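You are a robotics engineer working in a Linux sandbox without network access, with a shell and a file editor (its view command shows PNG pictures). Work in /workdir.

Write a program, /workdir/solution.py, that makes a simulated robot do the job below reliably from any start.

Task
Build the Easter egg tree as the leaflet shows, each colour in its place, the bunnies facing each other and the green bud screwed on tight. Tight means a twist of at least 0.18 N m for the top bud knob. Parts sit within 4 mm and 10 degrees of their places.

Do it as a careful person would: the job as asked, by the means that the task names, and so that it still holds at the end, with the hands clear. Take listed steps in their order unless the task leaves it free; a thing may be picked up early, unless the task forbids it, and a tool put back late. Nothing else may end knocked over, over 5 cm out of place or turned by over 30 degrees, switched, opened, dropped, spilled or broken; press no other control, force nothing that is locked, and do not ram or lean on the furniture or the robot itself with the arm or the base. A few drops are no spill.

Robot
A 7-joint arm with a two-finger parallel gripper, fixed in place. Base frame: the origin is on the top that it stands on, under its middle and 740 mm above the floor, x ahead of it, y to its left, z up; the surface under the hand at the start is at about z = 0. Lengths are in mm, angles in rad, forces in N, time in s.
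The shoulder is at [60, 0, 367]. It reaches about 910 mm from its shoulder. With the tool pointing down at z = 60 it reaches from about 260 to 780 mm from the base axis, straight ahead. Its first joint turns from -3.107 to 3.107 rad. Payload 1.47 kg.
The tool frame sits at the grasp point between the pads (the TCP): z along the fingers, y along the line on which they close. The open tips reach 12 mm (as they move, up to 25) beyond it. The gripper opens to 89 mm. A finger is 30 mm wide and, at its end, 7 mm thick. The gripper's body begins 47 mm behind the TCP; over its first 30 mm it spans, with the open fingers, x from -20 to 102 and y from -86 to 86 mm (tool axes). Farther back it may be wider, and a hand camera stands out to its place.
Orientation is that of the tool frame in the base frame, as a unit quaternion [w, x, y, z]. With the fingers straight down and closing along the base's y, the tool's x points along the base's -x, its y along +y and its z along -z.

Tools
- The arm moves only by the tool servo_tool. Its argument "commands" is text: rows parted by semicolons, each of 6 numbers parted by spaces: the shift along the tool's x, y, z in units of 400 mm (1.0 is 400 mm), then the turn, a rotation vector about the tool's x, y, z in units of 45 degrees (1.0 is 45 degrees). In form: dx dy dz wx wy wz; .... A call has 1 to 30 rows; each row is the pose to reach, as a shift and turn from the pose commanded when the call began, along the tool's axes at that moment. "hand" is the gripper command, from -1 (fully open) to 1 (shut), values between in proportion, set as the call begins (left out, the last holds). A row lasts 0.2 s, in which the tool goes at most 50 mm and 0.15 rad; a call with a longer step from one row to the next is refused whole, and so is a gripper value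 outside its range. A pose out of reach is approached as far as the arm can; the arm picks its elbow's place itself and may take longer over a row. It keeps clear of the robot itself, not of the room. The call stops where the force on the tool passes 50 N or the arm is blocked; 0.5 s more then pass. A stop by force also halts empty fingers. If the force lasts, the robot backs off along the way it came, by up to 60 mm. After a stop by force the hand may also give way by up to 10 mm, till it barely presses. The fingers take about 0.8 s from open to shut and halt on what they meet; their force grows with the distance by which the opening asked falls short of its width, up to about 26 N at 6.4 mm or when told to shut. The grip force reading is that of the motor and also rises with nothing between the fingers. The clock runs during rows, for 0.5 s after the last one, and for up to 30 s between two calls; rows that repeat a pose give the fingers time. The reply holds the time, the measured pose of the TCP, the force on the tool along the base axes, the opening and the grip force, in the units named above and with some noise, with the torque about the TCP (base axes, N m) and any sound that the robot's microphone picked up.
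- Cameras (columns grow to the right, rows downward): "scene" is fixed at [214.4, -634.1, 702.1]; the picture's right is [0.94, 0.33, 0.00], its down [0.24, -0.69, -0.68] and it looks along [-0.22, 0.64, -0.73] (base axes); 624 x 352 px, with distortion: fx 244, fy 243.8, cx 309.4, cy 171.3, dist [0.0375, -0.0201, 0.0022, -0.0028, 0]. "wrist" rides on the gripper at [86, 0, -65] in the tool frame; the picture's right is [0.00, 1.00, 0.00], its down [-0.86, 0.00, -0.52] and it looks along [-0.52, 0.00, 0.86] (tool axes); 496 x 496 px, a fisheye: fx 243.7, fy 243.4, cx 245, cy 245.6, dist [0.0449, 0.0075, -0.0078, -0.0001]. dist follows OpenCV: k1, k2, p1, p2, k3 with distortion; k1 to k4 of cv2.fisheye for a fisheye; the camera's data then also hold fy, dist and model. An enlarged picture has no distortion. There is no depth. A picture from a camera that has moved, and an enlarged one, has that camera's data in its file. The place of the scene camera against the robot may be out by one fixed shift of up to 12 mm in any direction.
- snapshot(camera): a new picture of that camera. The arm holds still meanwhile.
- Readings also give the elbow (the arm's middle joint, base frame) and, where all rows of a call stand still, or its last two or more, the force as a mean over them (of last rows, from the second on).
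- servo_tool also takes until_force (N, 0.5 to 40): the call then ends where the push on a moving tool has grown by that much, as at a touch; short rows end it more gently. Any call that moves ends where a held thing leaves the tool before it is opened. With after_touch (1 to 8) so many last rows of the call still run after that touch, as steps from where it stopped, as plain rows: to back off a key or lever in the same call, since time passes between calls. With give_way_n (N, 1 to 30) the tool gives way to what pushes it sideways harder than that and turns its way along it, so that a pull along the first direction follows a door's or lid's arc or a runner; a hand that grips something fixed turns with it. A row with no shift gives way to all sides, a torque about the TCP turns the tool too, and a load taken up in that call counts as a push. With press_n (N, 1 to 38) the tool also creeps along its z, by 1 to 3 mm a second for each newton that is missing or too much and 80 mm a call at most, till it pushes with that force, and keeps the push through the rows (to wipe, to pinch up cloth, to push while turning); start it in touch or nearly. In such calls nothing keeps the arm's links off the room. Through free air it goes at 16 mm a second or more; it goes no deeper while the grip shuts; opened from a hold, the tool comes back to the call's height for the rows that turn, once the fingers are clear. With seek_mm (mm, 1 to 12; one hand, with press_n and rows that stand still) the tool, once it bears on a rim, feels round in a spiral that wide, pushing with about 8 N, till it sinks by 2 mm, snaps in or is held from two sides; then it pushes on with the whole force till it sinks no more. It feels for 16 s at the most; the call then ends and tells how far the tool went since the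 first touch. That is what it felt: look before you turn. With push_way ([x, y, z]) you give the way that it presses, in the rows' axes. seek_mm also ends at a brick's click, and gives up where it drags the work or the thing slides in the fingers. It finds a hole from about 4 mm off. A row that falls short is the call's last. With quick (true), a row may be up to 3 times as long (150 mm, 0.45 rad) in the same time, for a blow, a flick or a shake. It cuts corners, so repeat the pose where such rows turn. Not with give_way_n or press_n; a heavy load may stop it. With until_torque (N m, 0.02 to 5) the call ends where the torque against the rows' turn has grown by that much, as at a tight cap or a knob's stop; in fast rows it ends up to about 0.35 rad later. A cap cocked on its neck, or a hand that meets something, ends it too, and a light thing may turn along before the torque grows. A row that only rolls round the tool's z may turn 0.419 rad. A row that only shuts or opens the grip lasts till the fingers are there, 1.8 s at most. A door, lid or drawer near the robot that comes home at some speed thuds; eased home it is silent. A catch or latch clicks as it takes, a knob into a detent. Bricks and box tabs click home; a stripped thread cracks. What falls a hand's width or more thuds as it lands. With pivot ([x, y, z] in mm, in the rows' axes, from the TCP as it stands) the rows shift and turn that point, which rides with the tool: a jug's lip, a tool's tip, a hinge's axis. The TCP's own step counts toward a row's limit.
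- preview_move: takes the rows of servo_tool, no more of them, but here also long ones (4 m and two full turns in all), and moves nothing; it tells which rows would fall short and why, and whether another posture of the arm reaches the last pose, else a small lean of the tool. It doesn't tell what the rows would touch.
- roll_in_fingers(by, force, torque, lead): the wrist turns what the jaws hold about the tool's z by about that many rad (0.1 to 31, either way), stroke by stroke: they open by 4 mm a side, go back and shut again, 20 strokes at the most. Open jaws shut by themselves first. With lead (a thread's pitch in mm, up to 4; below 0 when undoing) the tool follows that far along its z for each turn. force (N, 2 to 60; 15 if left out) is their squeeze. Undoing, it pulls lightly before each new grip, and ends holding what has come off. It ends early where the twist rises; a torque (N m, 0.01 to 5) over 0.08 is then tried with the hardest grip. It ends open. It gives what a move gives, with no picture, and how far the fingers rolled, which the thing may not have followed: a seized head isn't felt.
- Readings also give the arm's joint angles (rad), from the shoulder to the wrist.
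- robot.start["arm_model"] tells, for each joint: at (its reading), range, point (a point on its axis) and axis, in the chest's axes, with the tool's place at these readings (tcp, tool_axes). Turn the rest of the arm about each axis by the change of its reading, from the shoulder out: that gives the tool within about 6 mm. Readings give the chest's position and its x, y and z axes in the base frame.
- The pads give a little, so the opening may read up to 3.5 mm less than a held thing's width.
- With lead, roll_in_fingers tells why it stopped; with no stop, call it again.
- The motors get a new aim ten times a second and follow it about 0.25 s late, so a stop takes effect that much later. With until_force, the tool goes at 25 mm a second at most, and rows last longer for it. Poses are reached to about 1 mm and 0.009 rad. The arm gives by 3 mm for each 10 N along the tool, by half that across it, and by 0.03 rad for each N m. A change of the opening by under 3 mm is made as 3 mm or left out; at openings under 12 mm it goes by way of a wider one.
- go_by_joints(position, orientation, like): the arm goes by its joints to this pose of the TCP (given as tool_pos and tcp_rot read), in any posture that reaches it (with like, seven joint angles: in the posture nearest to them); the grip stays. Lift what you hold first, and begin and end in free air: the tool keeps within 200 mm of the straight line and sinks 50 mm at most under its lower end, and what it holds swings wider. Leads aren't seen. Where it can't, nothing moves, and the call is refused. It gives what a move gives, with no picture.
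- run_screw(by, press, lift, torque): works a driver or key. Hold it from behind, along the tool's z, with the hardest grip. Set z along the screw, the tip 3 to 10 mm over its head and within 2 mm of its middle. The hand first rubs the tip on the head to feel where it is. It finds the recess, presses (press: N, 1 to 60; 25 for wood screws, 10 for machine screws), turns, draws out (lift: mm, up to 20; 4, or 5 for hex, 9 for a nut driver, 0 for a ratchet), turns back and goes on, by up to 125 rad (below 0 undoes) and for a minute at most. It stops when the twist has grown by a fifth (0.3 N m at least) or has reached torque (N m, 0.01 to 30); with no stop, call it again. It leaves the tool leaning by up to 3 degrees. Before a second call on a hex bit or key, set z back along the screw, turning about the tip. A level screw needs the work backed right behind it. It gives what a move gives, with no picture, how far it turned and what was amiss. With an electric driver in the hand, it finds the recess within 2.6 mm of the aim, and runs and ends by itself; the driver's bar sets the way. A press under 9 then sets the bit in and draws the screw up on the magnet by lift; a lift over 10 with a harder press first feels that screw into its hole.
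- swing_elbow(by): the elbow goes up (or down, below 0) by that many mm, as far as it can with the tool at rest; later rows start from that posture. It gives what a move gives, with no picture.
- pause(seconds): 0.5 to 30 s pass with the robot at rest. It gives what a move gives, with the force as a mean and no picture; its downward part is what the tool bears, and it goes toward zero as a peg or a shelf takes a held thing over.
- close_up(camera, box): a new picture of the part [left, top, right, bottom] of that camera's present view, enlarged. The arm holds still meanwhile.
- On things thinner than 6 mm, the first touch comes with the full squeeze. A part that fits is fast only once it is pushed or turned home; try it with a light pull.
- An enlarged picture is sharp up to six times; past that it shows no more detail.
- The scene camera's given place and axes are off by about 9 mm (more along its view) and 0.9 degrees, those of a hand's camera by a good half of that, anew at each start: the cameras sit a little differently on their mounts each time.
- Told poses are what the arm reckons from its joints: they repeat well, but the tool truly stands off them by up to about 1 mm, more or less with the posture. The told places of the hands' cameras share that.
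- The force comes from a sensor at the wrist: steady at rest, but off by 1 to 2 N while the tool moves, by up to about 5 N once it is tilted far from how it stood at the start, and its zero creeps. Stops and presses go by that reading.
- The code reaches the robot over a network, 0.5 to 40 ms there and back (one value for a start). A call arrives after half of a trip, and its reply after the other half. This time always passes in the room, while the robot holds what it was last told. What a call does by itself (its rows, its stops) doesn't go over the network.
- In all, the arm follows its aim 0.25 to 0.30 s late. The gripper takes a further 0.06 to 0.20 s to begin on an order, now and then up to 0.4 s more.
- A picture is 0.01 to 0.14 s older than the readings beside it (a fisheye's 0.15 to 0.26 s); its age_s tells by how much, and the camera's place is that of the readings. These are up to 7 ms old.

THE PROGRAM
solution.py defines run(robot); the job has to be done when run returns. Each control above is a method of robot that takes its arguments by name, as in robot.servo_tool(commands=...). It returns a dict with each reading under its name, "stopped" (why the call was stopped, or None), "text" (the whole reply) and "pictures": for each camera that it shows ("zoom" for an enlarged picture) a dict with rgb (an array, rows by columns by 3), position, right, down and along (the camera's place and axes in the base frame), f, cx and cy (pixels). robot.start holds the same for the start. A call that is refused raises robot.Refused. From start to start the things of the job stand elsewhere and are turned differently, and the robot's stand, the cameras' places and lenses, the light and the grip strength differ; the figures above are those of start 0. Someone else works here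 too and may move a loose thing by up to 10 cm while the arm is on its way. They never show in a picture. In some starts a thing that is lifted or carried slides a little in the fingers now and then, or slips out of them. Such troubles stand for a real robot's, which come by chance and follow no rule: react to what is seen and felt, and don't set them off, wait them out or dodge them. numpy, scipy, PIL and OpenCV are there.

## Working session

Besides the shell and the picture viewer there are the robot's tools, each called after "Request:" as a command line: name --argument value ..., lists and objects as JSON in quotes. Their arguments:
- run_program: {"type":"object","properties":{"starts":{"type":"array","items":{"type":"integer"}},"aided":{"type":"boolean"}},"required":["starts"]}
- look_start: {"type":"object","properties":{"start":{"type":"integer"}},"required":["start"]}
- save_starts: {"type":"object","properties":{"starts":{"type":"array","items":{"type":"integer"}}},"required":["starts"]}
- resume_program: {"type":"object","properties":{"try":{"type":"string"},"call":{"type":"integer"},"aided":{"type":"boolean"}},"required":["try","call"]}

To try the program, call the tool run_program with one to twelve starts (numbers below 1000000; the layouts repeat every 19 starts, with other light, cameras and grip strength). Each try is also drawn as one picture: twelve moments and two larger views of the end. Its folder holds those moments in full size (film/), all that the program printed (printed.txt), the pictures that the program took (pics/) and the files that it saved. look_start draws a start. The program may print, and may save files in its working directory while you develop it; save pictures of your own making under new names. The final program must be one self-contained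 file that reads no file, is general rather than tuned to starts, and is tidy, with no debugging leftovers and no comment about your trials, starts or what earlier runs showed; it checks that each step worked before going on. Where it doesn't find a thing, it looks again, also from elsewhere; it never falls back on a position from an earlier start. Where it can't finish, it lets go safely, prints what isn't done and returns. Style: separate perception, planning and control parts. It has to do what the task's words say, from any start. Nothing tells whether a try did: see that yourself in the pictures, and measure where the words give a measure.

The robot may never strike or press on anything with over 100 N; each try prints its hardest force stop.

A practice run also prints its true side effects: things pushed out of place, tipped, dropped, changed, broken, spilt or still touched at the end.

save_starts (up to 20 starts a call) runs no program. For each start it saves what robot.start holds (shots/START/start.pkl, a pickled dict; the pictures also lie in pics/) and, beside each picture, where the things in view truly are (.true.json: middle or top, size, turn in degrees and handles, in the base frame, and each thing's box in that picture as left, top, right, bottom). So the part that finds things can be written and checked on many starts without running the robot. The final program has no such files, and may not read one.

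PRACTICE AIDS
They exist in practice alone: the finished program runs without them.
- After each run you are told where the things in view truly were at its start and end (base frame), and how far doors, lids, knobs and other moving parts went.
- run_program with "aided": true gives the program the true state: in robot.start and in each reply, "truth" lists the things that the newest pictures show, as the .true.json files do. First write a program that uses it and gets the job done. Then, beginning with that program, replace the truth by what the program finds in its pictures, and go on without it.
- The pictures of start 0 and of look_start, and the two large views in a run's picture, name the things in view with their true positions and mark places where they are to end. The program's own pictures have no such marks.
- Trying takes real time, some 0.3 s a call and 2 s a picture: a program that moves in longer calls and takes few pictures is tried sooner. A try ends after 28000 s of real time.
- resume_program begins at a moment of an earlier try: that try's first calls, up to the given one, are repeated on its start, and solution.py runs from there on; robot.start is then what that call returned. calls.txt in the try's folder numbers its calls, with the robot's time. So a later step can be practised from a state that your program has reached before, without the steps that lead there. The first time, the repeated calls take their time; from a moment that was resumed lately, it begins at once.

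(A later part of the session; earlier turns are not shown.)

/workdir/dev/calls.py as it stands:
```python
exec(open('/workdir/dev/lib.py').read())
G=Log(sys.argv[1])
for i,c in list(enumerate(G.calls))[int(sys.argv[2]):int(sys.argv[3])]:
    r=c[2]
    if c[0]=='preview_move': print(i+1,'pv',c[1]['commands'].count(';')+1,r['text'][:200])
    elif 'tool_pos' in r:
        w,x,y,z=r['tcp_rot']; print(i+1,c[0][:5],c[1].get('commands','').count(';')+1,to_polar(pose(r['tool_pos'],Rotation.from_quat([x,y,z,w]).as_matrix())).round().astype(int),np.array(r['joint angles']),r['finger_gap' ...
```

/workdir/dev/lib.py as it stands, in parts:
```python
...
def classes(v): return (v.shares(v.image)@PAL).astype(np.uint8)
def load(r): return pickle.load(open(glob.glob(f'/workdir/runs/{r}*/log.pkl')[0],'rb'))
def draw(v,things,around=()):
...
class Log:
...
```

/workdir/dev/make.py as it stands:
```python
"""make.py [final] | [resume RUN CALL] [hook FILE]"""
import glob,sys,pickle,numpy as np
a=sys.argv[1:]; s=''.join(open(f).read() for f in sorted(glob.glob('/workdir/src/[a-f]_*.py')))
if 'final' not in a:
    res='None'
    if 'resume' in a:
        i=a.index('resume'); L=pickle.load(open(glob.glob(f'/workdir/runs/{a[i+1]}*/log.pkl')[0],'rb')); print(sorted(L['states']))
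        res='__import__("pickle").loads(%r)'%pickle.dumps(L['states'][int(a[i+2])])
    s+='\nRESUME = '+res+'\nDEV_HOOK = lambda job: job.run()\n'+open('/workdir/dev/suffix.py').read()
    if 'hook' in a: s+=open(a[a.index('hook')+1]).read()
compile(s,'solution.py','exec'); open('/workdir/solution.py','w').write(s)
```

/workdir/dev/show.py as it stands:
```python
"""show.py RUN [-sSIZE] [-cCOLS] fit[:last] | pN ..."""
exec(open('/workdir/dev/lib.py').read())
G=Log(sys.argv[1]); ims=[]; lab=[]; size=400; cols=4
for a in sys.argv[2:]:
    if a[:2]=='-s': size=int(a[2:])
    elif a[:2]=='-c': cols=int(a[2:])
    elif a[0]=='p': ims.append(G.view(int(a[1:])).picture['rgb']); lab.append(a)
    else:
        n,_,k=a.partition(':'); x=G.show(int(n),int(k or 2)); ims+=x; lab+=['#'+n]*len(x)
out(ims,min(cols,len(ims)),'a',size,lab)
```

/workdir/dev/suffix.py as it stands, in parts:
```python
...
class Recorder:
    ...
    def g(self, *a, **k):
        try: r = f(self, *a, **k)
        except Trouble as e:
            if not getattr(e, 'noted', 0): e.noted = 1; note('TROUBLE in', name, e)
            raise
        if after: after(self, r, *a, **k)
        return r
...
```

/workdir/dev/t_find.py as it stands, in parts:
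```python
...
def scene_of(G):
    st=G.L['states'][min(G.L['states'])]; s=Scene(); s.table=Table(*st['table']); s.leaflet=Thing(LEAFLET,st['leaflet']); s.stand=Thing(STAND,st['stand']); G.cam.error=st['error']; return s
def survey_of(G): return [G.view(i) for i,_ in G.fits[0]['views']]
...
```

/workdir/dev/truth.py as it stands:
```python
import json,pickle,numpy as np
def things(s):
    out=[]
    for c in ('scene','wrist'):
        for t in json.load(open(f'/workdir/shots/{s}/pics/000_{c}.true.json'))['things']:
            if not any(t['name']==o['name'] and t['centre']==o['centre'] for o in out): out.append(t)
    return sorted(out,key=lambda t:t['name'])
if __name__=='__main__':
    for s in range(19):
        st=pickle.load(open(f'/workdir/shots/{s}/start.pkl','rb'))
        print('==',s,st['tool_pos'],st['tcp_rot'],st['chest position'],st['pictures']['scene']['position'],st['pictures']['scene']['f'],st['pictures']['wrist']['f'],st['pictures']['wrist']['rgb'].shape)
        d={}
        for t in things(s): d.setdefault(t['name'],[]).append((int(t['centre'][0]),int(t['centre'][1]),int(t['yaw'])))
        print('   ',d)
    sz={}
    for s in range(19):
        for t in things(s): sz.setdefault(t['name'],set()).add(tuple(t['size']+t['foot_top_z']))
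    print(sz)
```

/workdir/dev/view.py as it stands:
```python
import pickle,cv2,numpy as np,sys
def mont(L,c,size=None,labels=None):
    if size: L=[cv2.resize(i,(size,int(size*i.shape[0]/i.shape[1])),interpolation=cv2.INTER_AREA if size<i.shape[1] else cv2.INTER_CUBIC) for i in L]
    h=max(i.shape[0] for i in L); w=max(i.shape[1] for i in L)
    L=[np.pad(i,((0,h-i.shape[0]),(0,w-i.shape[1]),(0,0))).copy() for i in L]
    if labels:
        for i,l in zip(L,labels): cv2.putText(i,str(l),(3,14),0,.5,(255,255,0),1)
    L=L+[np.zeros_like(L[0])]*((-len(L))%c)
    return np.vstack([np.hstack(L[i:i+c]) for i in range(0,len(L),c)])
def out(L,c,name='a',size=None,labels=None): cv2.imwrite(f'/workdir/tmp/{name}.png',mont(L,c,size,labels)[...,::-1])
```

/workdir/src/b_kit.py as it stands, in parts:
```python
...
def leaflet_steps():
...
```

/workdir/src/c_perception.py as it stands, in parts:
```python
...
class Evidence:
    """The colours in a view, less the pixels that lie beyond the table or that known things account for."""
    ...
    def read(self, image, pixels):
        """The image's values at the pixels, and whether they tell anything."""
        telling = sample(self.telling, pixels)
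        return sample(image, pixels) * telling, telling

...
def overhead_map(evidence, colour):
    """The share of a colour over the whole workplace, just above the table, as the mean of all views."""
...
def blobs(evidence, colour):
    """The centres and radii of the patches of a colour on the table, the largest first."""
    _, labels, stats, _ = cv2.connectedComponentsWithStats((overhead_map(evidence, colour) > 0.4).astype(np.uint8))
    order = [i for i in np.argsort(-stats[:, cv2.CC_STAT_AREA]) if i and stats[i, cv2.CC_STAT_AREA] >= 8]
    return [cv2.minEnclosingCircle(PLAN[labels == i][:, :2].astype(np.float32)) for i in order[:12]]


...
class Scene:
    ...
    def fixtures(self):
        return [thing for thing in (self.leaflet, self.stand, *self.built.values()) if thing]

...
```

Request:
run_program --starts '[3,4,5,7]'

```text
start 3: the program ran to its end; ended at 1608 s after 1045 calls; force stops 0; side effects: none; picture: runs/037_start3/film.png
truly, at the start (base frame, mm): tree stand middle [249.0, 32.0, 97.0], turned -78.0 degrees; short trunk sleeve middle [321.0, 229.0, 11.0], turned 100.0 degrees; long branch middle [432.0, 109.0, 12.0], turned 83.0 degrees; painted egg middle [401.0, -152.0, 21.0], turned -104.0 degrees; painted egg middle [332.0, -451.0, 21.0], turned 93.0 degrees; painted egg middle [299.0, -166.0, 21.0], turned 178.0 degrees; painted egg middle [288.0, -376.0, 21.0], turned -58.0 degrees; long trunk sleeve middle [289.0, 353.0, 25.0], turned -103.0 degrees; medium branch middle [110.0, 385.0, 12.0], turned -17.0 degrees; painted egg middle [221.0, -376.0, 21.0], turned -24.0 degrees; painted egg middle [156.0, -260.0, 21.0], turned -32.0 degrees; long trunk sleeve middle [121.0, 290.0, 25.0], turned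 -20.0 degrees; short branch middle [291.0, 291.0, 12.0], turned 3.0 degrees; painted egg middle [239.0, -465.0, 21.0], turned 150.0 degrees; painted egg middle [457.0, -140.0, 21.0], turned -77.0 degrees; wooden bunny middle [399.0, -79.0, 38.0], turned -107.0 degrees
truly, at the end (base frame, mm): tree stand middle [250.0, 32.0, 97.0], turned -78.0 degrees; short trunk sleeve middle [269.0, 36.0, 34.0], turned 53.0 degrees; long branch middle [270.0, 37.0, 56.0], turned 102.0 degrees; painted egg middle [257.0, 95.0, 78.0], turned 13.0 degrees; painted egg middle [283.0, -21.0, 78.0], turned 59.0 degrees; painted egg middle [293.0, -69.0, 78.0], turned 131.0 degrees; painted egg middle [247.0, 142.0, 78.0], turned 111.0 degrees; long trunk sleeve middle [269.0, 36.0, 82.0], turned -131.0 degrees; medium branch middle [269.0, 37.0, 118.0], turned -168.0 degrees; painted egg middle [201.0, 22.0, 140.0], turned 18.0 degrees; painted egg middle [338.0, 52.0, 140.0], turned 40.0 degrees; long trunk sleeve middle [270.0, 37.0, 144.0], turned -59.0 degrees; short branch middle [270.0, 37.0, 180.0], turned -78.0 degrees; painted egg middle [259.0, 91.0, 201.0], turned -63.0 degrees; painted egg middle [282.0, -18.0, 201.0], turned -126.0 degrees; wooden bunny middle [197.0, 114.0, 53.0], turned -77.0 degrees
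Setback: no short sleeve is to be seen.
Setback: the medium branch is stuck on its way home.
The tree is built and the bud is tight.
1045 calls 325 pics 858s (robot 615s)

start 4: the program ran to its end; ended at 1475 s after 987 calls; force stops 0; side effects: none; picture: runs/037_start4/film.png
truly, at the start (base frame, mm): tree stand middle [214.0, -162.0, 97.0], turned -135.0 degrees; short trunk sleeve middle [601.0, 132.0, 11.0], turned -36.0 degrees; long branch middle [390.0, -33.0, 12.0], turned 125.0 degrees; painted egg middle [11.0, -438.0, 21.0], turned 70.0 degrees; painted egg middle [332.0, -464.0, 21.0], turned -55.0 degrees; painted egg middle [358.0, -222.0, 21.0], turned 33.0 degrees; painted egg middle [207.0, -408.0, 21.0], turned -72.0 degrees; long trunk sleeve middle [554.0, -63.0, 25.0], turned 156.0 degrees; medium branch middle [446.0, 47.0, 12.0], turned -42.0 degrees; painted egg middle [-116.0, -329.0, 21.0], turned 11.0 degrees; painted egg middle [60.0, -151.0, 21.0], turned -13.0 degrees; long trunk sleeve middle [428.0, -193.0, 25.0], turned -56.0 degrees; short branch middle [497.0, 156.0, 12.0], turned 19.0 degrees; painted egg middle [262.0, -362.0, 21.0], turned 129.0 degrees; painted egg middle [145.0, -523.0, 21.0], turned 0.0 degrees; wooden bunny middle [122.0, -323.0, 38.0], turned -151.0 degrees
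truly, at the end (base frame, mm): tree stand middle [214.0, -162.0, 97.0], turned -135.0 degrees; short trunk sleeve middle [229.0, -176.0, 34.0], turned -46.0 degrees; long branch middle [229.0, -176.0, 56.0], turned 45.0 degrees; painted egg middle [271.0, -135.0, 78.0], turned -155.0 degrees; painted egg middle [186.0, -218.0, 78.0], turned -99.0 degrees; painted egg middle [152.0, -253.0, 78.0], turned -100.0 degrees; painted egg middle [305.0, -100.0, 78.0], turned 16.0 degrees; long trunk sleeve middle [228.0, -176.0, 82.0], turned 36.0 degrees; medium branch middle [229.0, -176.0, 118.0], turned -45.0 degrees; painted egg middle [179.0, -127.0, 140.0], turned 101.0 degrees; painted egg middle [278.0, -225.0, 140.0], turned 30.0 degrees; long trunk sleeve middle [228.0, -176.0, 144.0], turned -155.0 degrees; short branch middle [229.0, -177.0, 180.0], turned -135.0 degrees; painted egg middle [269.0, -138.0, 201.0], turned -126.0 degrees; painted egg middle [189.0, -216.0, 201.0], turned -60.0 degrees; wooden bunny middle [254.0, -74.0, 53.0], turned -135.0 degrees
Setback: the short sleeve is not where it was.
The tree is built and the bud is tight.
987 calls 287 pics 778s (robot 562s)

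start 5: the program ran to its end; ended at 1013 s after 937 calls; force stops 0; side effects: none; picture: runs/037_start5/film.png
truly, at the start (base frame, mm): tree stand middle [281.0, 113.0, 97.0], turned -96.0 degrees; short trunk sleeve middle [45.0, 449.0, 11.0], turned -121.0 degrees; long branch middle [429.0, 286.0, 12.0], turned 93.0 degrees; painted egg middle [446.0, -30.0, 21.0], turned 77.0 degrees; painted egg middle [379.0, -213.0, 21.0], turned -159.0 degrees; painted egg middle [181.0, -208.0, 21.0], turned -162.0 degrees; painted egg middle [571.0, -14.0, 21.0], turned -22.0 degrees; long trunk sleeve middle [37.0, 232.0, 25.0], turned -177.0 degrees; medium branch middle [299.0, 400.0, 12.0], turned -4.0 degrees; painted egg middle [354.0, -296.0, 21.0], turned -69.0 degrees; painted egg middle [336.0, -131.0, 21.0], turned 88.0 degrees; long trunk sleeve middle [417.0, 480.0, 25.0], turned -29.0 degrees; short branch middle [258.0, 329.0, 12.0], turned -13.0 degrees; painted egg middle [227.0, -76.0, 21.0], turned 129.0 degrees; painted egg middle [514.0, -216.0, 21.0], turned -19.0 degrees; wooden bunny middle [383.0, -4.0, 38.0], turned -102.0 degrees
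truly, at the end (base frame, mm): tree stand middle [281.0, 113.0, 97.0], turned -96.0 degrees; short trunk sleeve middle [45.0, 449.0, 11.0], turned -121.0 degrees; long branch middle [429.0, 286.0, 12.0], turned 93.0 degrees; painted egg middle [446.0, -30.0, 21.0], turned 77.0 degrees; painted egg middle [379.0, -213.0, 21.0], turned -159.0 degrees; painted egg middle [181.0, -208.0, 21.0], turned -162.0 degrees; painted egg middle [571.0, -14.0, 21.0], turned -22.0 degrees; medium branch middle [299.0, 400.0, 12.0], turned -4.0 degrees; painted egg middle [354.0, -296.0, 21.0], turned -69.0 degrees; painted egg middle [336.0, -131.0, 21.0], turned 88.0 degrees; long trunk sleeve middle [417.0, 480.0, 25.0], turned -29.0 degrees; short branch middle [258.0, 329.0, 12.0], turned -13.0 degrees; painted egg middle [227.0, -76.0, 21.0], turned 129.0 degrees; painted egg middle [514.0, -216.0, 21.0], turned -19.0 degrees; wooden bunny middle [257.0, 207.0, 53.0], turned -96.0 degrees; potted wooden tulip middle [243.0, 73.0, 46.0], turned 71.0 degrees
Setback: no short sleeve is to be seen.
Setback: no short sleeve is to be seen.
Setback: no short sleeve is to be seen.
Setback: no short sleeve is to be seen.
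Setback: no short sleeve is to be seen.
Setback: no short sleeve is to be seen.
Setback: no short sleeve is to be seen.
Setback: no short sleeve is to be seen.
Not done: short sleeve, long branch, pink egg, pink egg, blue egg, blue egg, long sleeve, medium branch, yellow egg, yellow egg, long sleeve, short branch, bud, purple egg, purple egg, tightening the bud
937 calls 410 pics 728s (robot 361s)

start 7: the program ran to its end; ended at 1165 s after 1009 calls; force stops 0; side effects: none; picture: runs/037_start7/film.png
truly, at the start (base frame, mm): tree stand middle [343.0, 124.0, 97.0], turned -87.0 degrees; short trunk sleeve middle [288.0, 563.0, 11.0], turned -84.0 degrees; long branch middle [310.0, 338.0, 12.0], turned 175.0 degrees; painted egg middle [316.0, -268.0, 21.0], turned 131.0 degrees; painted egg middle [323.0, -83.0, 21.0], turned 64.0 degrees; painted egg middle [375.0, -349.0, 21.0], turned -152.0 degrees; long trunk sleeve middle [52.0, 421.0, 25.0], turned -140.0 degrees; medium branch middle [217.0, 424.0, 12.0], turned -161.0 degrees; painted egg middle [392.0, -281.0, 21.0], turned -148.0 degrees; painted egg middle [487.0, -55.0, 21.0], turned 149.0 degrees; long trunk sleeve middle [440.0, 454.0, 25.0], turned -153.0 degrees; short branch middle [173.0, 593.0, 12.0], turned 2.0 degrees; painted egg middle [153.0, 52.0, 21.0], turned 74.0 degrees; painted egg middle [201.0, -185.0, 21.0], turned -22.0 degrees; wooden bunny middle [382.0, -54.0, 38.0], turned -101.0 degrees; potted wooden tulip middle [473.0, -154.0, 31.0], turned -68.0 degrees
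truly, at the end (base frame, mm): tree stand middle [342.0, 123.0, 97.0], turned -86.0 degrees; short trunk sleeve middle [288.0, 563.0, 11.0], turned -84.0 degrees; long branch middle [310.0, 338.0, 12.0], turned 175.0 degrees; painted egg middle [-16.0, -177.0, 21.0], turned 0.0 degrees; painted egg middle [316.0, -268.0, 21.0], turned 131.0 degrees; painted egg middle [323.0, -83.0, 21.0], turned 64.0 degrees; painted egg middle [375.0, -349.0, 21.0], turned -152.0 degrees; long trunk sleeve middle [52.0, 421.0, 25.0], turned -140.0 degrees; medium branch middle [217.0, 424.0, 12.0], turned -161.0 degrees; painted egg middle [392.0, -281.0, 21.0], turned -148.0 degrees; painted egg middle [487.0, -55.0, 21.0], turned 149.0 degrees; long trunk sleeve middle [440.0, 454.0, 25.0], turned -153.0 degrees; short branch middle [173.0, 593.0, 12.0], turned 2.0 degrees; painted egg middle [153.0, 52.0, 21.0], turned 74.0 degrees; painted egg middle [201.0, -185.0, 21.0], turned -22.0 degrees; wooden bunny middle [532.0, -163.0, 16.0], turned 90.0 degrees
Setback: the white bunny is stuck on its way home.
Setback: the white bunny has moved.
Setback: the white bunny has moved.
Setback: the white bunny has moved.
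Setback: no white bunny is to be seen.
Setback: the white bunny is not where it was.
Setback: the white bunny found no way in.
Setback: no white bunny is to be seen.
Not done: white bunny, brown bunny, short sleeve, long branch, pink egg, pink egg, blue egg, blue egg, long sleeve, medium branch, yellow egg, yellow egg, long sleeve, short branch, bud, purple egg, purple egg, tightening the bud
1009 calls 418 pics 791s (robot 401s)
```

```bash
cd /workdir && dev/n 037 | grep -v "out of reach, approached as far as the arm can: row 1'" | cut -c1-150 | awk '!/no short sleeve|LOOKED.*of 15/ || c++<4'
```

```text
== 037_start3
[95] LOOKED mount [ 4.1  2.7  2.4  0.1 -0.3 -0.2] found 18 of 19 ['bud']
[186] SLID white bunny 1.8 mm 1.4 deg s0.78
[239] TROUBLE in build no short sleeve is to be seen
[293] LOOKED mount [ 4.1  2.7  2.4  0.1 -0.3 -0.2] found 15 of 15 ['bud']
[358] SLID long branch 3.1 mm 3.3 deg s0.84
[370] feel 7 True [278.5  -2.4  74.9] [-0.3 -0.4  0.4] !
[522]  #231 sits blue egg [-0.5 -1.6  2.6  0.6 -0.6  0. ] s0.99 !
[546] SLID long sleeve 6.9 mm 2.2 deg s0.90
[584] SLID medium branch 3.2 mm 1.4 deg s0.75
[599] feel 7 True [293.7  41.4 138.8] [-0.9 -0.1  0.5] !
[600] feel 9 True [293.6  41.4 138.9] [-1.1 -0.1  1. ] !
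[601] feel 11 True [293.7  41.4 138.7] [-0.9 -0.5  1.6] !
[601] TROUBLE in insert the medium branch is stuck on its way home
[608] SLID medium branch 1.8 mm 0.1 deg s0.88
[613] PUT DOWN medium branch
[668] LOOKED mount [ 4.1  2.7  2.4  0.1 -0.3 -0.2] found 8 of 8 ['bud']
[857] plan none of 0
[885] PUT DOWN bud
[920] roll_in_fingers None [269.5  36.6 217.7] 17.279 .
[921] roll_in_fingers None [270.   36.9 214.8] 15.708 .
[922] roll_in_fingers the twist at the wrist rose to the torque asked for [269.   37.1 214.5] 4.503 .
[923] roll_in_fingers the twist at the wrist rose to the torque asked for [268.9  37.4 214.3] 0.279 .
[936] twist 0.262 grip 28.2
== 037_start4
[106] LOOKED mount [ 2.  -4.1 10.5 -0.8  0.5 -0.6] found 19 of 19 ['bud']
[273]  #99 locate short sleeve [-4.6  1.2  0.3 -0.  -0.  -0. ] s0.04 !
[273] TROUBLE in take the short sleeve is not where it was
[327] LOOKED mount [ 2.  -4.1 10.5 -0.8  0.5 -0.6] found 15 of 15 ['bud']
[402] feel 7 True [ 201.2 -203.2   75. ] [ 0.5 -0.1  0.4] !
[590] feel 7 True [ 233.7 -186.8  102.2] [ 1.1 -0.3 -0.1] !
[632] feel 7 True [ 244.1 -192.3  134.9] [0.1 0.8 0.1] !
[728] SLID long sleeve 1.2 mm 3.1 deg s0.89
[745] feel 7 True [ 231.  -179.2  161.1] [0.7 0.2 0.3] !
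[791] plan none of 0
[816] PUT DOWN bud
[847] roll_in_fingers None [ 227.6 -176.7  218.9] 13.544 .
[848] roll_in_fingers None [ 228.6 -176.8  217. ] 15.376 .
[849] roll_in_fingers the twist at the wrist rose to the torque asked for [ 228.5 -176.5  214. ] 8.587 .
[850] roll_in_fingers the twist at the wrist rose to the torque asked for [ 228.6 -176.2  213.9] 0.017 .
[863] twist 0.360 grip 28.6
[941] branch short branch [-1.   0.1 -0.1  0.1  0.5 -0.7] s0.69 !
== 037_start5
[100] LOOKED mount [ 1.7 -0.6  5.1 -0.3  0.2  0.5] found 17 of 19 ['bud']
[200] SLID white bunny 4.5 mm 4.0 deg s0.67
[203] SLID white bunny 1.9 mm 1.6 deg s0.80
[244]  #78 sits white bunny [ 1.1  1.9  1.5 -0.3  0.3 -0.4] s0.94 !
[281] TROUBLE in build no short sleeve is to be seen
== 037_start7
[99] LOOKED mount [-0.3 -1.   8.5 -0.9  0.4 -0.1] found 18 of 19 ['bud']
[201] feel 7 True [303.5 216.4  63.8] [-0.3  0.4  1.3] !
[202] feel 9 True [303.5 216.4  63.8] [-0.3  0.1  1.7] !
[203] feel 11 True [303.6 216.1  63.8] [-0.4  0.4  1.4] !
[203] TROUBLE in insert the white bunny is stuck on its way home
[208] ODD ['heard: thud']
[208] TROUBLE in command the white bunny has slipped out of the hand
[263] LOOKED mount [-0.3 -1.   8.5 -0.9  0.4 -0.1] found 16 of 17 ['bud']
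[273]  #121 locate white bunny [ 1.2 -0.1 -0.3  0.1 -0.   0.4] s0.51 !
[279]  #122 locate white bunny [-0.2  0.2  0.1  0.2  0.  -0.1] s0.46 !
[281] TROUBLE in take the white bunny has moved
[382] LOOKED mount [-0.3 -1.   8.5 -0.9  0.4 -0.1] found 17 of 17 ['bud']
[392]  #168 locate white bunny [ 1.1 -0.4 -0.3 -0.   0.1 -1.3] s0.52 !
[398]  #169 locate white bunny [ 0.1  0.1  0.1 -0.   0.  -0.6] s0.41 !
[400] TROUBLE in take the white bunny has moved
[499] LOOKED mount [-0.3 -1.   8.5 -0.9  0.4 -0.1] found 16 of 17 ['bud']
[508]  #212 locate white bunny [-0.3  0.6  0.3  0.  -0.  -0.1] s0.56 !
[513]  #213 locate white bunny [ 0.  -0.   0.4  0.   0.   0.1] s0.45 !
[515] TROUBLE in take the white bunny has moved
[616] LOOKED mount [-0.3 -1.   8.5 -0.9  0.4 -0.1] found 16 of 17 ['bud']
[616] TROUBLE in build no white bunny is to be seen
[716] LOOKED mount [-0.3 -1.   8.5 -0.9  0.4 -0.1] found 17 of 17 ['bud']
[727]  #302 locate white bunny [  0.2  -0.4   0.1  -0.1   0.  -10.4] s0.17 !
[727] TROUBLE in take the white bunny is not where it was
[827] LOOKED mount [-0.3 -1.   8.5 -0.9  0.4 -0.1] found 16 of 17 ['bud']
[836]  #345 locate white bunny [-4.   2.9  1.   0.1  0.2 -0.3] s0.61 !
[840]  #346 locate white bunny [ 0.1 -0.1  1.  -0.   0.1 -0.1] s0.60 !
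[843] SLID white bunny 1.6 mm 17.8 deg s0.60
[851] SLID white bunny 0.0 mm 0.0 deg s0.69
[854] SLID white bunny 4.7 mm 9.8 deg s0.54
[893] TROUBLE in insert the white bunny found no way in
[901] SLID white bunny 0.0 mm 0.0 deg s0.58
[905] PUT DOWN white bunny
[1007] LOOKED mount [-0.3 -1.   8.5 -0.9  0.4 -0.1] found 16 of 17 ['bud']
[1007] TROUBLE in build no white bunny is to be seen
```

```bash
cd /workdir && sed -i "s#runs/{r}\*/log.pkl')\[0\],'rb'))#runs/{r}/log.pkl')[0] if '_' in r else glob.glob(f'/workdir/runs/{r}*/log.pkl')[0],'rb'))#" dev/lib.py && sed -i "s#glob.glob(f'/workdir/runs/{a\[i+1\]}\*/log.pkl')#sorted(glob.glob(f'/workdir/runs/{a[i+1]}*/log.pkl'))#" dev/make.py && awk -F'[][]' '$2>=172 && $2<=208' runs/037_start7/notes.txt | cut -c1-130; python3 dev/calls.py 037_start7 195 209;  awk -F'[][]' '$2>=560 && $2<=601' runs/037_start3/notes.txt | cut -c1-130; python3 dev/calls.py 037_start3 594 602
```

```text
[177]  #69 locate white bunny [ 0.3  0.8 -0.4 -0.   0.  -0.1] s0.90 
[183]  #70 locate white bunny [ 0.   0.4  0.2 -0.1  0.1 -0. ] s0.90 
[186]  #71 attempt white bunny [-0.1 -0.   0.1  0.   0.3 -0.2] s0.89 
[186]  #72 attempt white bunny [ 0.2  0.   0.4  0.1  4.5 -0.2] s0.93 
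[186] taken gap 14.4 
[192]  #73 attempt white bunny [-0. -0. -0. -0.  0.  0.] s0.82 
[192]  #74 attempt white bunny [-2.  -0.  -1.7 -0.3 -4.5 -0.2] s0.72 
[192]  #75 track_stand stand [ 0.1 -0.2 -0.2  0.  -0.1  0.1] s0.94 
[195]  #76 attempt white bunny [-0. -0. -0. -0.  0.  0.] s0.91 
[195]  #77 attempt white bunny [ 0.3 -0.  -0.6 -0.  -0.7  0.1] s0.84 
[195]  #78 track_stand stand [-0.  -0.1 -0.   0.  -0.1  0. ] s0.96 
[199] feel 3 True [303.6 215.8  70.6] [-0.1  0.9  0.8] 
[200] feel 5 True [303.5 216.1  63.9] [-0.3  0.6  1.4] 
[201] feel 7 True [303.5 216.4  63.8] [-0.3  0.4  1.3] !
[202] feel 9 True [303.5 216.4  63.8] [-0.3  0.1  1.7] !
[203] feel 11 True [303.6 216.1  63.8] [-0.4  0.4  1.4] !
[203] TROUBLE in insert the white bunny is stuck on its way home
[208] ODD ['heard: thud']
[208] TROUBLE in command the white bunny has slipped out of the hand
196 servo 3 [ 41 325  80  52 -25   0] [ 0.28  0.38  0.56  2.45 -0.71  0.83 -0.17] 14.4 [0.0, 0.4, 0.2] 
197 servo 4 [ 41 324  73  52 -25   0] [ 0.3   0.41  0.55  2.44 -0.74  0.83 -0.15] 14.4 [0.2, 0.6, 0.6] 
198 servo 4 [ 41 324  73  52 -25   0] [ 0.29  0.41  0.55  2.44 -0.73  0.82 -0.15] 14.4 [-0.1, 0.4, 0.2] 
199 servo 12 [ 41 325  71  52 -25   0] [ 0.29  0.41  0.55  2.44 -0.74  0.82 -0.15] 14.4 [-0.1, 0.9, 0.8] stopped in row 3: the force on the tool changed by as much as was asked; the commanded pose now lies on the row's line, as far along as the tool got
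200 servo 10 [ 42 325  64  52 -25   0] [ 0.3   0.44  0.53  2.44 -0.76  0.81 -0.13] 14.4 [-0.3, 0.6, 1.4] stopped in row 9: the force on the tool changed by as much as was asked; the commanded pose now lies on the row's line, as far along as the tool got
201 servo 5 [ 42 325  64  52 -25   0] [ 0.31  0.44  0.53  2.43 -0.76  0.82 -0.13] 14.4 [-0.3, 0.4, 1.3] stopped in row 4: the force on the tool changed by as much as was asked; the commanded pose now lies on the row's line, as far along as the tool got
202 servo 5 [ 42 325  64  52 -25   0] [ 0.31  0.44  0.53  2.43 -0.76  0.82 -0.13] 14.4 [-0.3, 0.1, 1.7] stopped in row 4: the force on the tool changed by as much as was asked; the commanded pose now lies on the row's line, as far along as the tool got
203 servo 5 [ 42 325  64  52 -25   0] [ 0.31  0.44  0.53  2.43 -0.76  0.82 -0.13] 14.4 [-0.4, 0.4, 1.4] stopped in row 5: the force on the tool changed by as much as was asked; the commanded pose now lies on the row's line, as far along as the tool got
204 servo 4 [ 41 324  72  52 -25   0] [ 0.3   0.41  0.55  2.44 -0.73  0.83 -0.15] 14.4 [-0.5, 0.4, 0.3] 
205 servo 8 [ 42 326 101  52 -25   0] [ 0.26  0.3   0.6   2.47 -0.63  0.86 -0.24] 14.4 [-0.2, 0.3, 0.4] 
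206 pv 11 every row is in reach
207 servo 22 [  4 395 300  20 -25   0] [-0.14  0.12  0.3   1.95 -0.15  1.49 -0.22] 14.4 [-0.3, 0.7, 0.7] 
208 servo 22 [-25 523  90  -5 -25   0] [-0.46  0.85  0.01  1.47  0.02  1.26  0.07] 4.8 [0.2, 1.0, 1.0] stopped in row 21: the held thing left the tool; the commanded pose is now the measured one
209 servo 3 [-25 522  89  -5 -25   0] [-0.46  0.85  0.01  1.47  0.02  1.26  0.07] 88.8 [-0.3, 0.2, 0.6] 
[562] plan medium branch  c2.2 hold (25, 0, 7.5) [ 86 393  27  77 -12] [ 10 236 135   2 -12] 
[568]  #243 locate medium branch [ 0.5 -0.2  1.  -0.1 -0.2 -0.1] s0.99 
[574]  #244 locate medium branch [-0.3  0.1  0.2 -0.1 -0.   0. ] s0.98 
[578]  #245 attempt medium branch [ 0.2 -0.1 -0.1 -0.1  0.1  0.3] s0.99 
[578]  #246 attempt medium branch [ 0.3 -0.1 -0.2 -0.2  0.   0.3] s0.99 
[578] taken gap 27.9 
[584]  #247 attempt medium branch [-0. -0. -0. -0. -0. -0.] s0.37 
[584]  #248 attempt medium branch [ 0.3  0.1 -2.7 -0.2  1.4  0. ] s0.85 
[584] SLID medium branch 3.2 mm 1.4 deg s0.75
[584]  #249 track_stand stand [ 0.2  0.4 -0.1 -0.  -0.1  0.1] s0.94 
[587]  #250 attempt medium branch [-0. -0. -0. -0.  0. -0.] s0.86 
[587]  #251 attempt medium branch [-0.   0.   0.  -0.1  0.  -0. ] s0.87 
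[587]  #252 track_stand stand [ 0.   0.   0.1  0.  -0.  -0.1] s0.94 
[593] feel 3 True [293.4  41.  211.5] [0.  0.2 0.1] 
[594] feel 5 True [292.9  41.3 210.7] [-0.2  0.3 -0.3] 
[596] feel 5 True [295.4  40.5 212.6] [-0.4 -0.3  0.1] 
[598] feel 5 True [293.5  41.4 187.9] [-0.5  0.1 -1.1] 
[599] feel 7 True [293.7  41.4 138.8] [-0.9 -0.1  0.5] !
[600] feel 9 True [293.6  41.4 138.9] [-1.1 -0.1  1. ] !
[601] feel 11 True [293.7  41.4 138.7] [-0.9 -0.5  1.6] !
[601] TROUBLE in insert the medium branch is stuck on its way home
595 servo 4 [ 10 238 213   3 -14   0] [ 0.15 -0.44  0.03  2.78  0.    1.04 -0.04] 27.9 [-2.2, 0.4, 1.0] 
596 servo 28 [ 10 238 213   3 -14   0] [ 0.15 -0.44  0.03  2.79  0.    1.03 -0.04] 27.9 [-0.4, -0.3, 0.1] stopped in row 5: the force on the tool changed by as much as was asked; the commanded pose now lies on the row's line, as far along as the tool got
597 servo 4 [ 10 237 214   2 -14   0] [ 0.15 -0.45  0.04  2.79  0.    1.04 -0.04] 27.9 [0.4, -0.1, -0.7] 
598 servo 28 [ 10 236 188   2 -13   0] [ 0.15 -0.38  0.04  2.83  0.    0.93 -0.03] 27.9 [-0.5, 0.1, -1.1] stopped in row 14: the force on the tool changed by as much as was asked; the commanded pose now lies on the row's line, as far along as the tool got
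599 servo 20 [ 10 237 139   2 -14   0] [ 0.14 -0.2   0.04  2.86 -0.01  0.72 -0.02] 27.9 [-0.9, -0.1, 0.5] stopped in row 18: the force on the tool changed by as much as was asked; the commanded pose now lies on the row's line, as far along as the tool got
600 servo 5 [ 10 237 139   2 -13   0] [ 0.14 -0.2   0.04  2.86 -0.01  0.71 -0.02] 27.9 [-1.1, -0.1, 1.0] stopped in row 4: the force on the tool changed by as much as was asked; the commanded pose now lies on the row's line, as far along as the tool got
601 servo 5 [ 10 237 139   2 -14   0] [ 0.14 -0.2   0.04  2.86 -0.01  0.72 -0.02] 27.9 [-0.9, -0.5, 1.6] stopped in row 4: the force on the tool changed by as much as was asked; the commanded pose now lies on the row's line, as far along as the tool got
602 servo 20 [ 10 236 227   2 -13  -1] [ 0.15 -0.49  0.04  2.77  0.    1.09 -0.03] 27.9 [0.4, -0.2, -0.5] 
```

```bash
cd /workdir && cat runs/03[67]*/notes.txt | grep '\] home' | sed 's/.*home//' | tr -d '[]' | python3 -c "
import sys,numpy as np
a=np.array([l.split() for l in sys.stdin],float); print(len(a)); print(np.percentile(a,[0,10,50,90,100],axis=0).round(1))"; grep plan runs/037_start7/notes.txt | tail -6; python3 dev/show.py 037_start7 -s380 -c4 121:2 122:1 302:1 345:2 346:1 349:1
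```

```text
63
[[-1.1 -0.7 -9.1]
 [-0.7 -0.5 -3.9]
 [ 0.   0.1  0.3]
 [ 0.8  0.5  1.5]
 [ 1.6  1.   8.1]]
[171] plan white bunny  c2.4 hold (3, 0, 36) [ -9 326  49  88 -25] [ 41 325  62  52 -25] 
[267] plan white bunny  c3.2 hold (3, 0, 36) [-26 564  49  -5  12] [  41  323   63 -128   12] 
[386] plan white bunny  c3.3 hold (3, 0, 36) [-26 564  49  -5  12] [  41  323   63 -128   12] 
[503] plan white bunny  c3.3 hold (3, 0, 36) [-26 563  50  -5  12] [  41  323   63 -128   12] 
[720] plan white bunny  c7.4 hold (4.7, 0, 66) [-26 569  79  86   0] [ 40 321  93 -37   0] 
[831] plan white bunny  c6.8 hold (3, 0, 36) [-26 558  47  -5  38] [  42  327   60 -128   38] 
```

View /workdir/tmp/a.png

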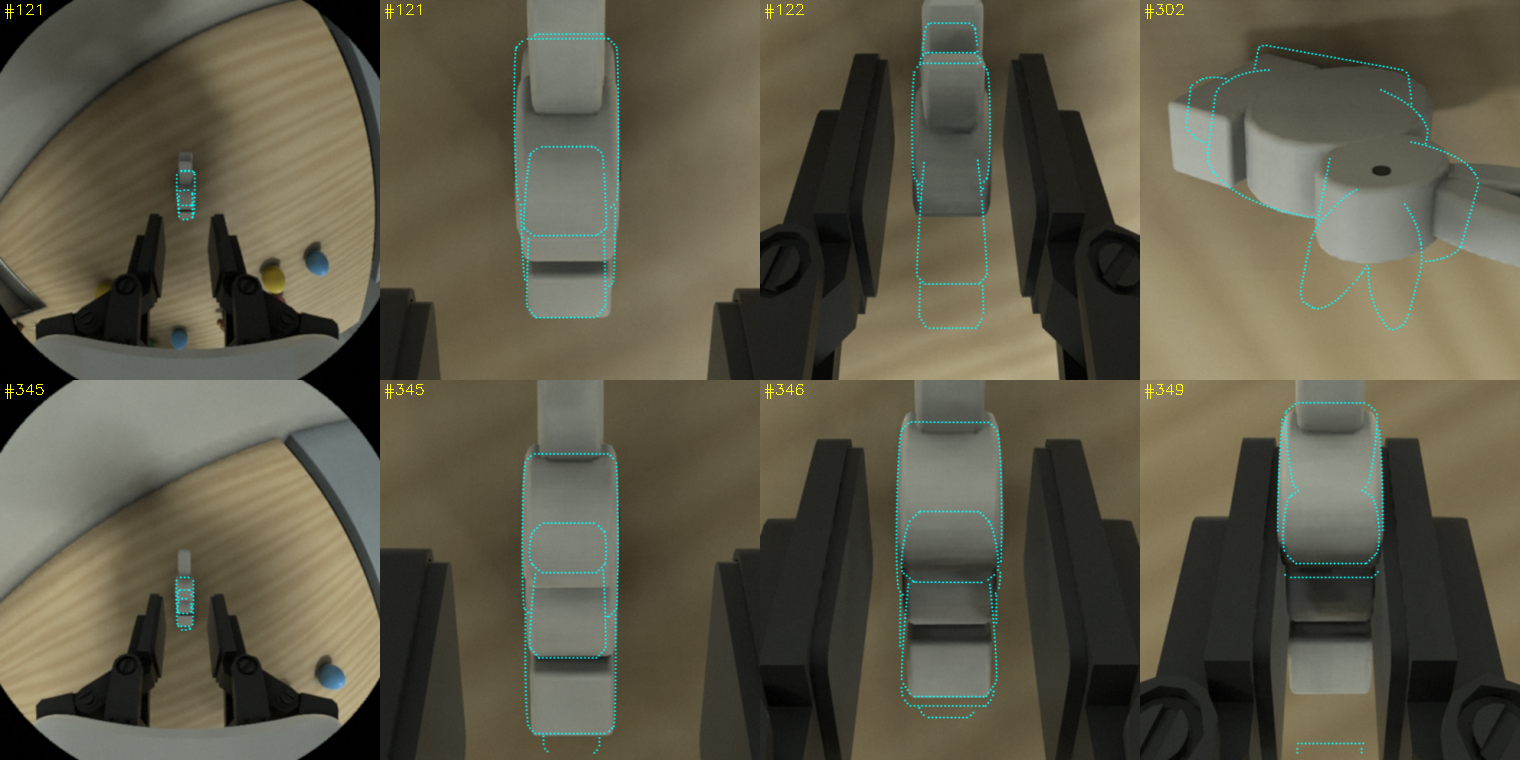

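```bash
cd /workdir && cat > tmp/d6.py <<'E'
sys_argv=__import__('sys').argv; runs=sys_argv[1:]; del sys_argv[1:]
exec(open('/workdir/dev/t_find.py').read())
import collections
ims=[]
for r in runs:
    G=Log(r); st=G.L['states'][min(G.L['states'])]
    have=collections.Counter(t[0] for t in st['loose']); want=collections.Counter(s.kind.name for s in leaflet_steps()); print(r,'missing',want-have)
    print([(t[0],t[1][:2,3].round().tolist()) for t in st['loose'] if 'sleeve' in t[0] or 'brown' in t[0]])
    for i,f in enumerate(G.fits):
        if f['call']==min(G.L['states']) and f['who']=='locate' and ('sleeve' in f['guesses'][0]['thing'][0] or 'brown' in f['guesses'][0]['thing'][0]): g=f['guesses'][0]; print('  ',i,g['thing'][0],g['thing'][1][:3,3].round(),g['thing'][1][2,2].round(),round(g['support'],2))
    s=scene_of(G); V=survey_of(G); ev=[Evidence(v,[s.base,*s.fixtures()],s.table) for v in V]
    m=overhead_map(ev,'brown'); ims.append((np.dstack([m]*3)*255).astype(np.uint8)[::-1]); print([(np.round(c).tolist(),round(r)) for c,r in blobs(ev,'brown')])
out(ims,3,'a',461)
E
python3 tmp/d6.py 037_start3 037_start5 037_start7
```

```text
037_start3 missing Counter({'short sleeve': 1})
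[('brown bunny', [412.0, -300.0]), ('long sleeve', [122.0, 289.0]), ('long sleeve', [291.0, 352.0])]
   9 brown bunny [ 412. -300.    0.] 1.0 0.85
   10 brown bunny [ 413. -304.   -0.] 1.0 0.44
   11 long sleeve [122. 289.  -1.] 1.0 0.88
   12 long sleeve [291. 352.  -0.] 1.0 0.88
[([20.0, -104.0], 84), ([110.0, 14.0], 90), ([178.0, 54.0], 64), ([413.0, -304.0], 28), ([286.0, 354.0], 23), ([118.0, 292.0], 25), ([324.0, 225.0], 17)]
037_start5 missing Counter({'short sleeve': 1, 'long sleeve': 1})
[('long sleeve', [417.0, 478.0]), ('brown bunny', [325.0, -216.0])]
   9 long sleeve [417. 478.  -1.] 1.0 0.91
   10 brown bunny [ 325. -216.   -0.] 1.0 0.72
   11 brown bunny [ 325. -216.   -0.] 1.0 0.46
   12 long sleeve [ 41. 230.  -0.] 1.0 0.48
   13 long sleeve [ 41. 193.  13.] 0.0 0.26
   14 long sleeve [ 41. 243.  12.] 0.0 0.32
   15 short sleeve [ 41. 225.   1.] 1.0 0.28
   16 short sleeve [ 49. 236.  13.] -0.0 0.26
   17 short sleeve [ 36. 220.  13.] 0.0 0.29
[([37.0, 225.0], 25), ([416.0, 486.0], 27), ([325.0, -213.0], 23), ([49.0, 447.0], 16), ([-122.0, 554.0], 38), ([112.0, 70.0], 22), ([124.0, 32.0], 24), ([116.0, -40.0], 16), ([-120.0, 450.0], 18), ([354.0, -288.0], 14)]
037_start7 missing Counter({'long sleeve': 1})
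[('long sleeve', [440.0, 455.0]), ('brown bunny', [332.0, -190.0]), ('short sleeve', [287.0, 564.0])]
   9 long sleeve [440. 455.  -1.] 1.0 0.88
   10 brown bunny [ 332. -190.    0.] 1.0 0.78
   11 brown bunny [ 332. -191.    1.] 1.0 0.55
   12 short sleeve [276. 560.  13.] -0.0 0.76
   13 short sleeve [298. 562.  13.] 0.0 0.68
   14 short sleeve [287. 564.   0.] 1.0 0.85
   15 long sleeve [138.  20.  12.] 0.0 0.21
   16 long sleeve [112.  61.  14.] 0.0 0.2
   17 long sleeve [128.  35.   0.] 1.0 0.17
[([125.0, 37.0], 53), ([440.0, 462.0], 27), ([50.0, 428.0], 22), ([332.0, -188.0], 26), ([286.0, 562.0], 18), ([52.0, -114.0], 26), ([218.0, 66.0], 21), ([-10.0, -124.0], 11), ([678.0, 196.0], 8), ([116.0, -48.0], 12), ([478.0, -162.0], 15), ([494.0, -64.0], 13)]
```

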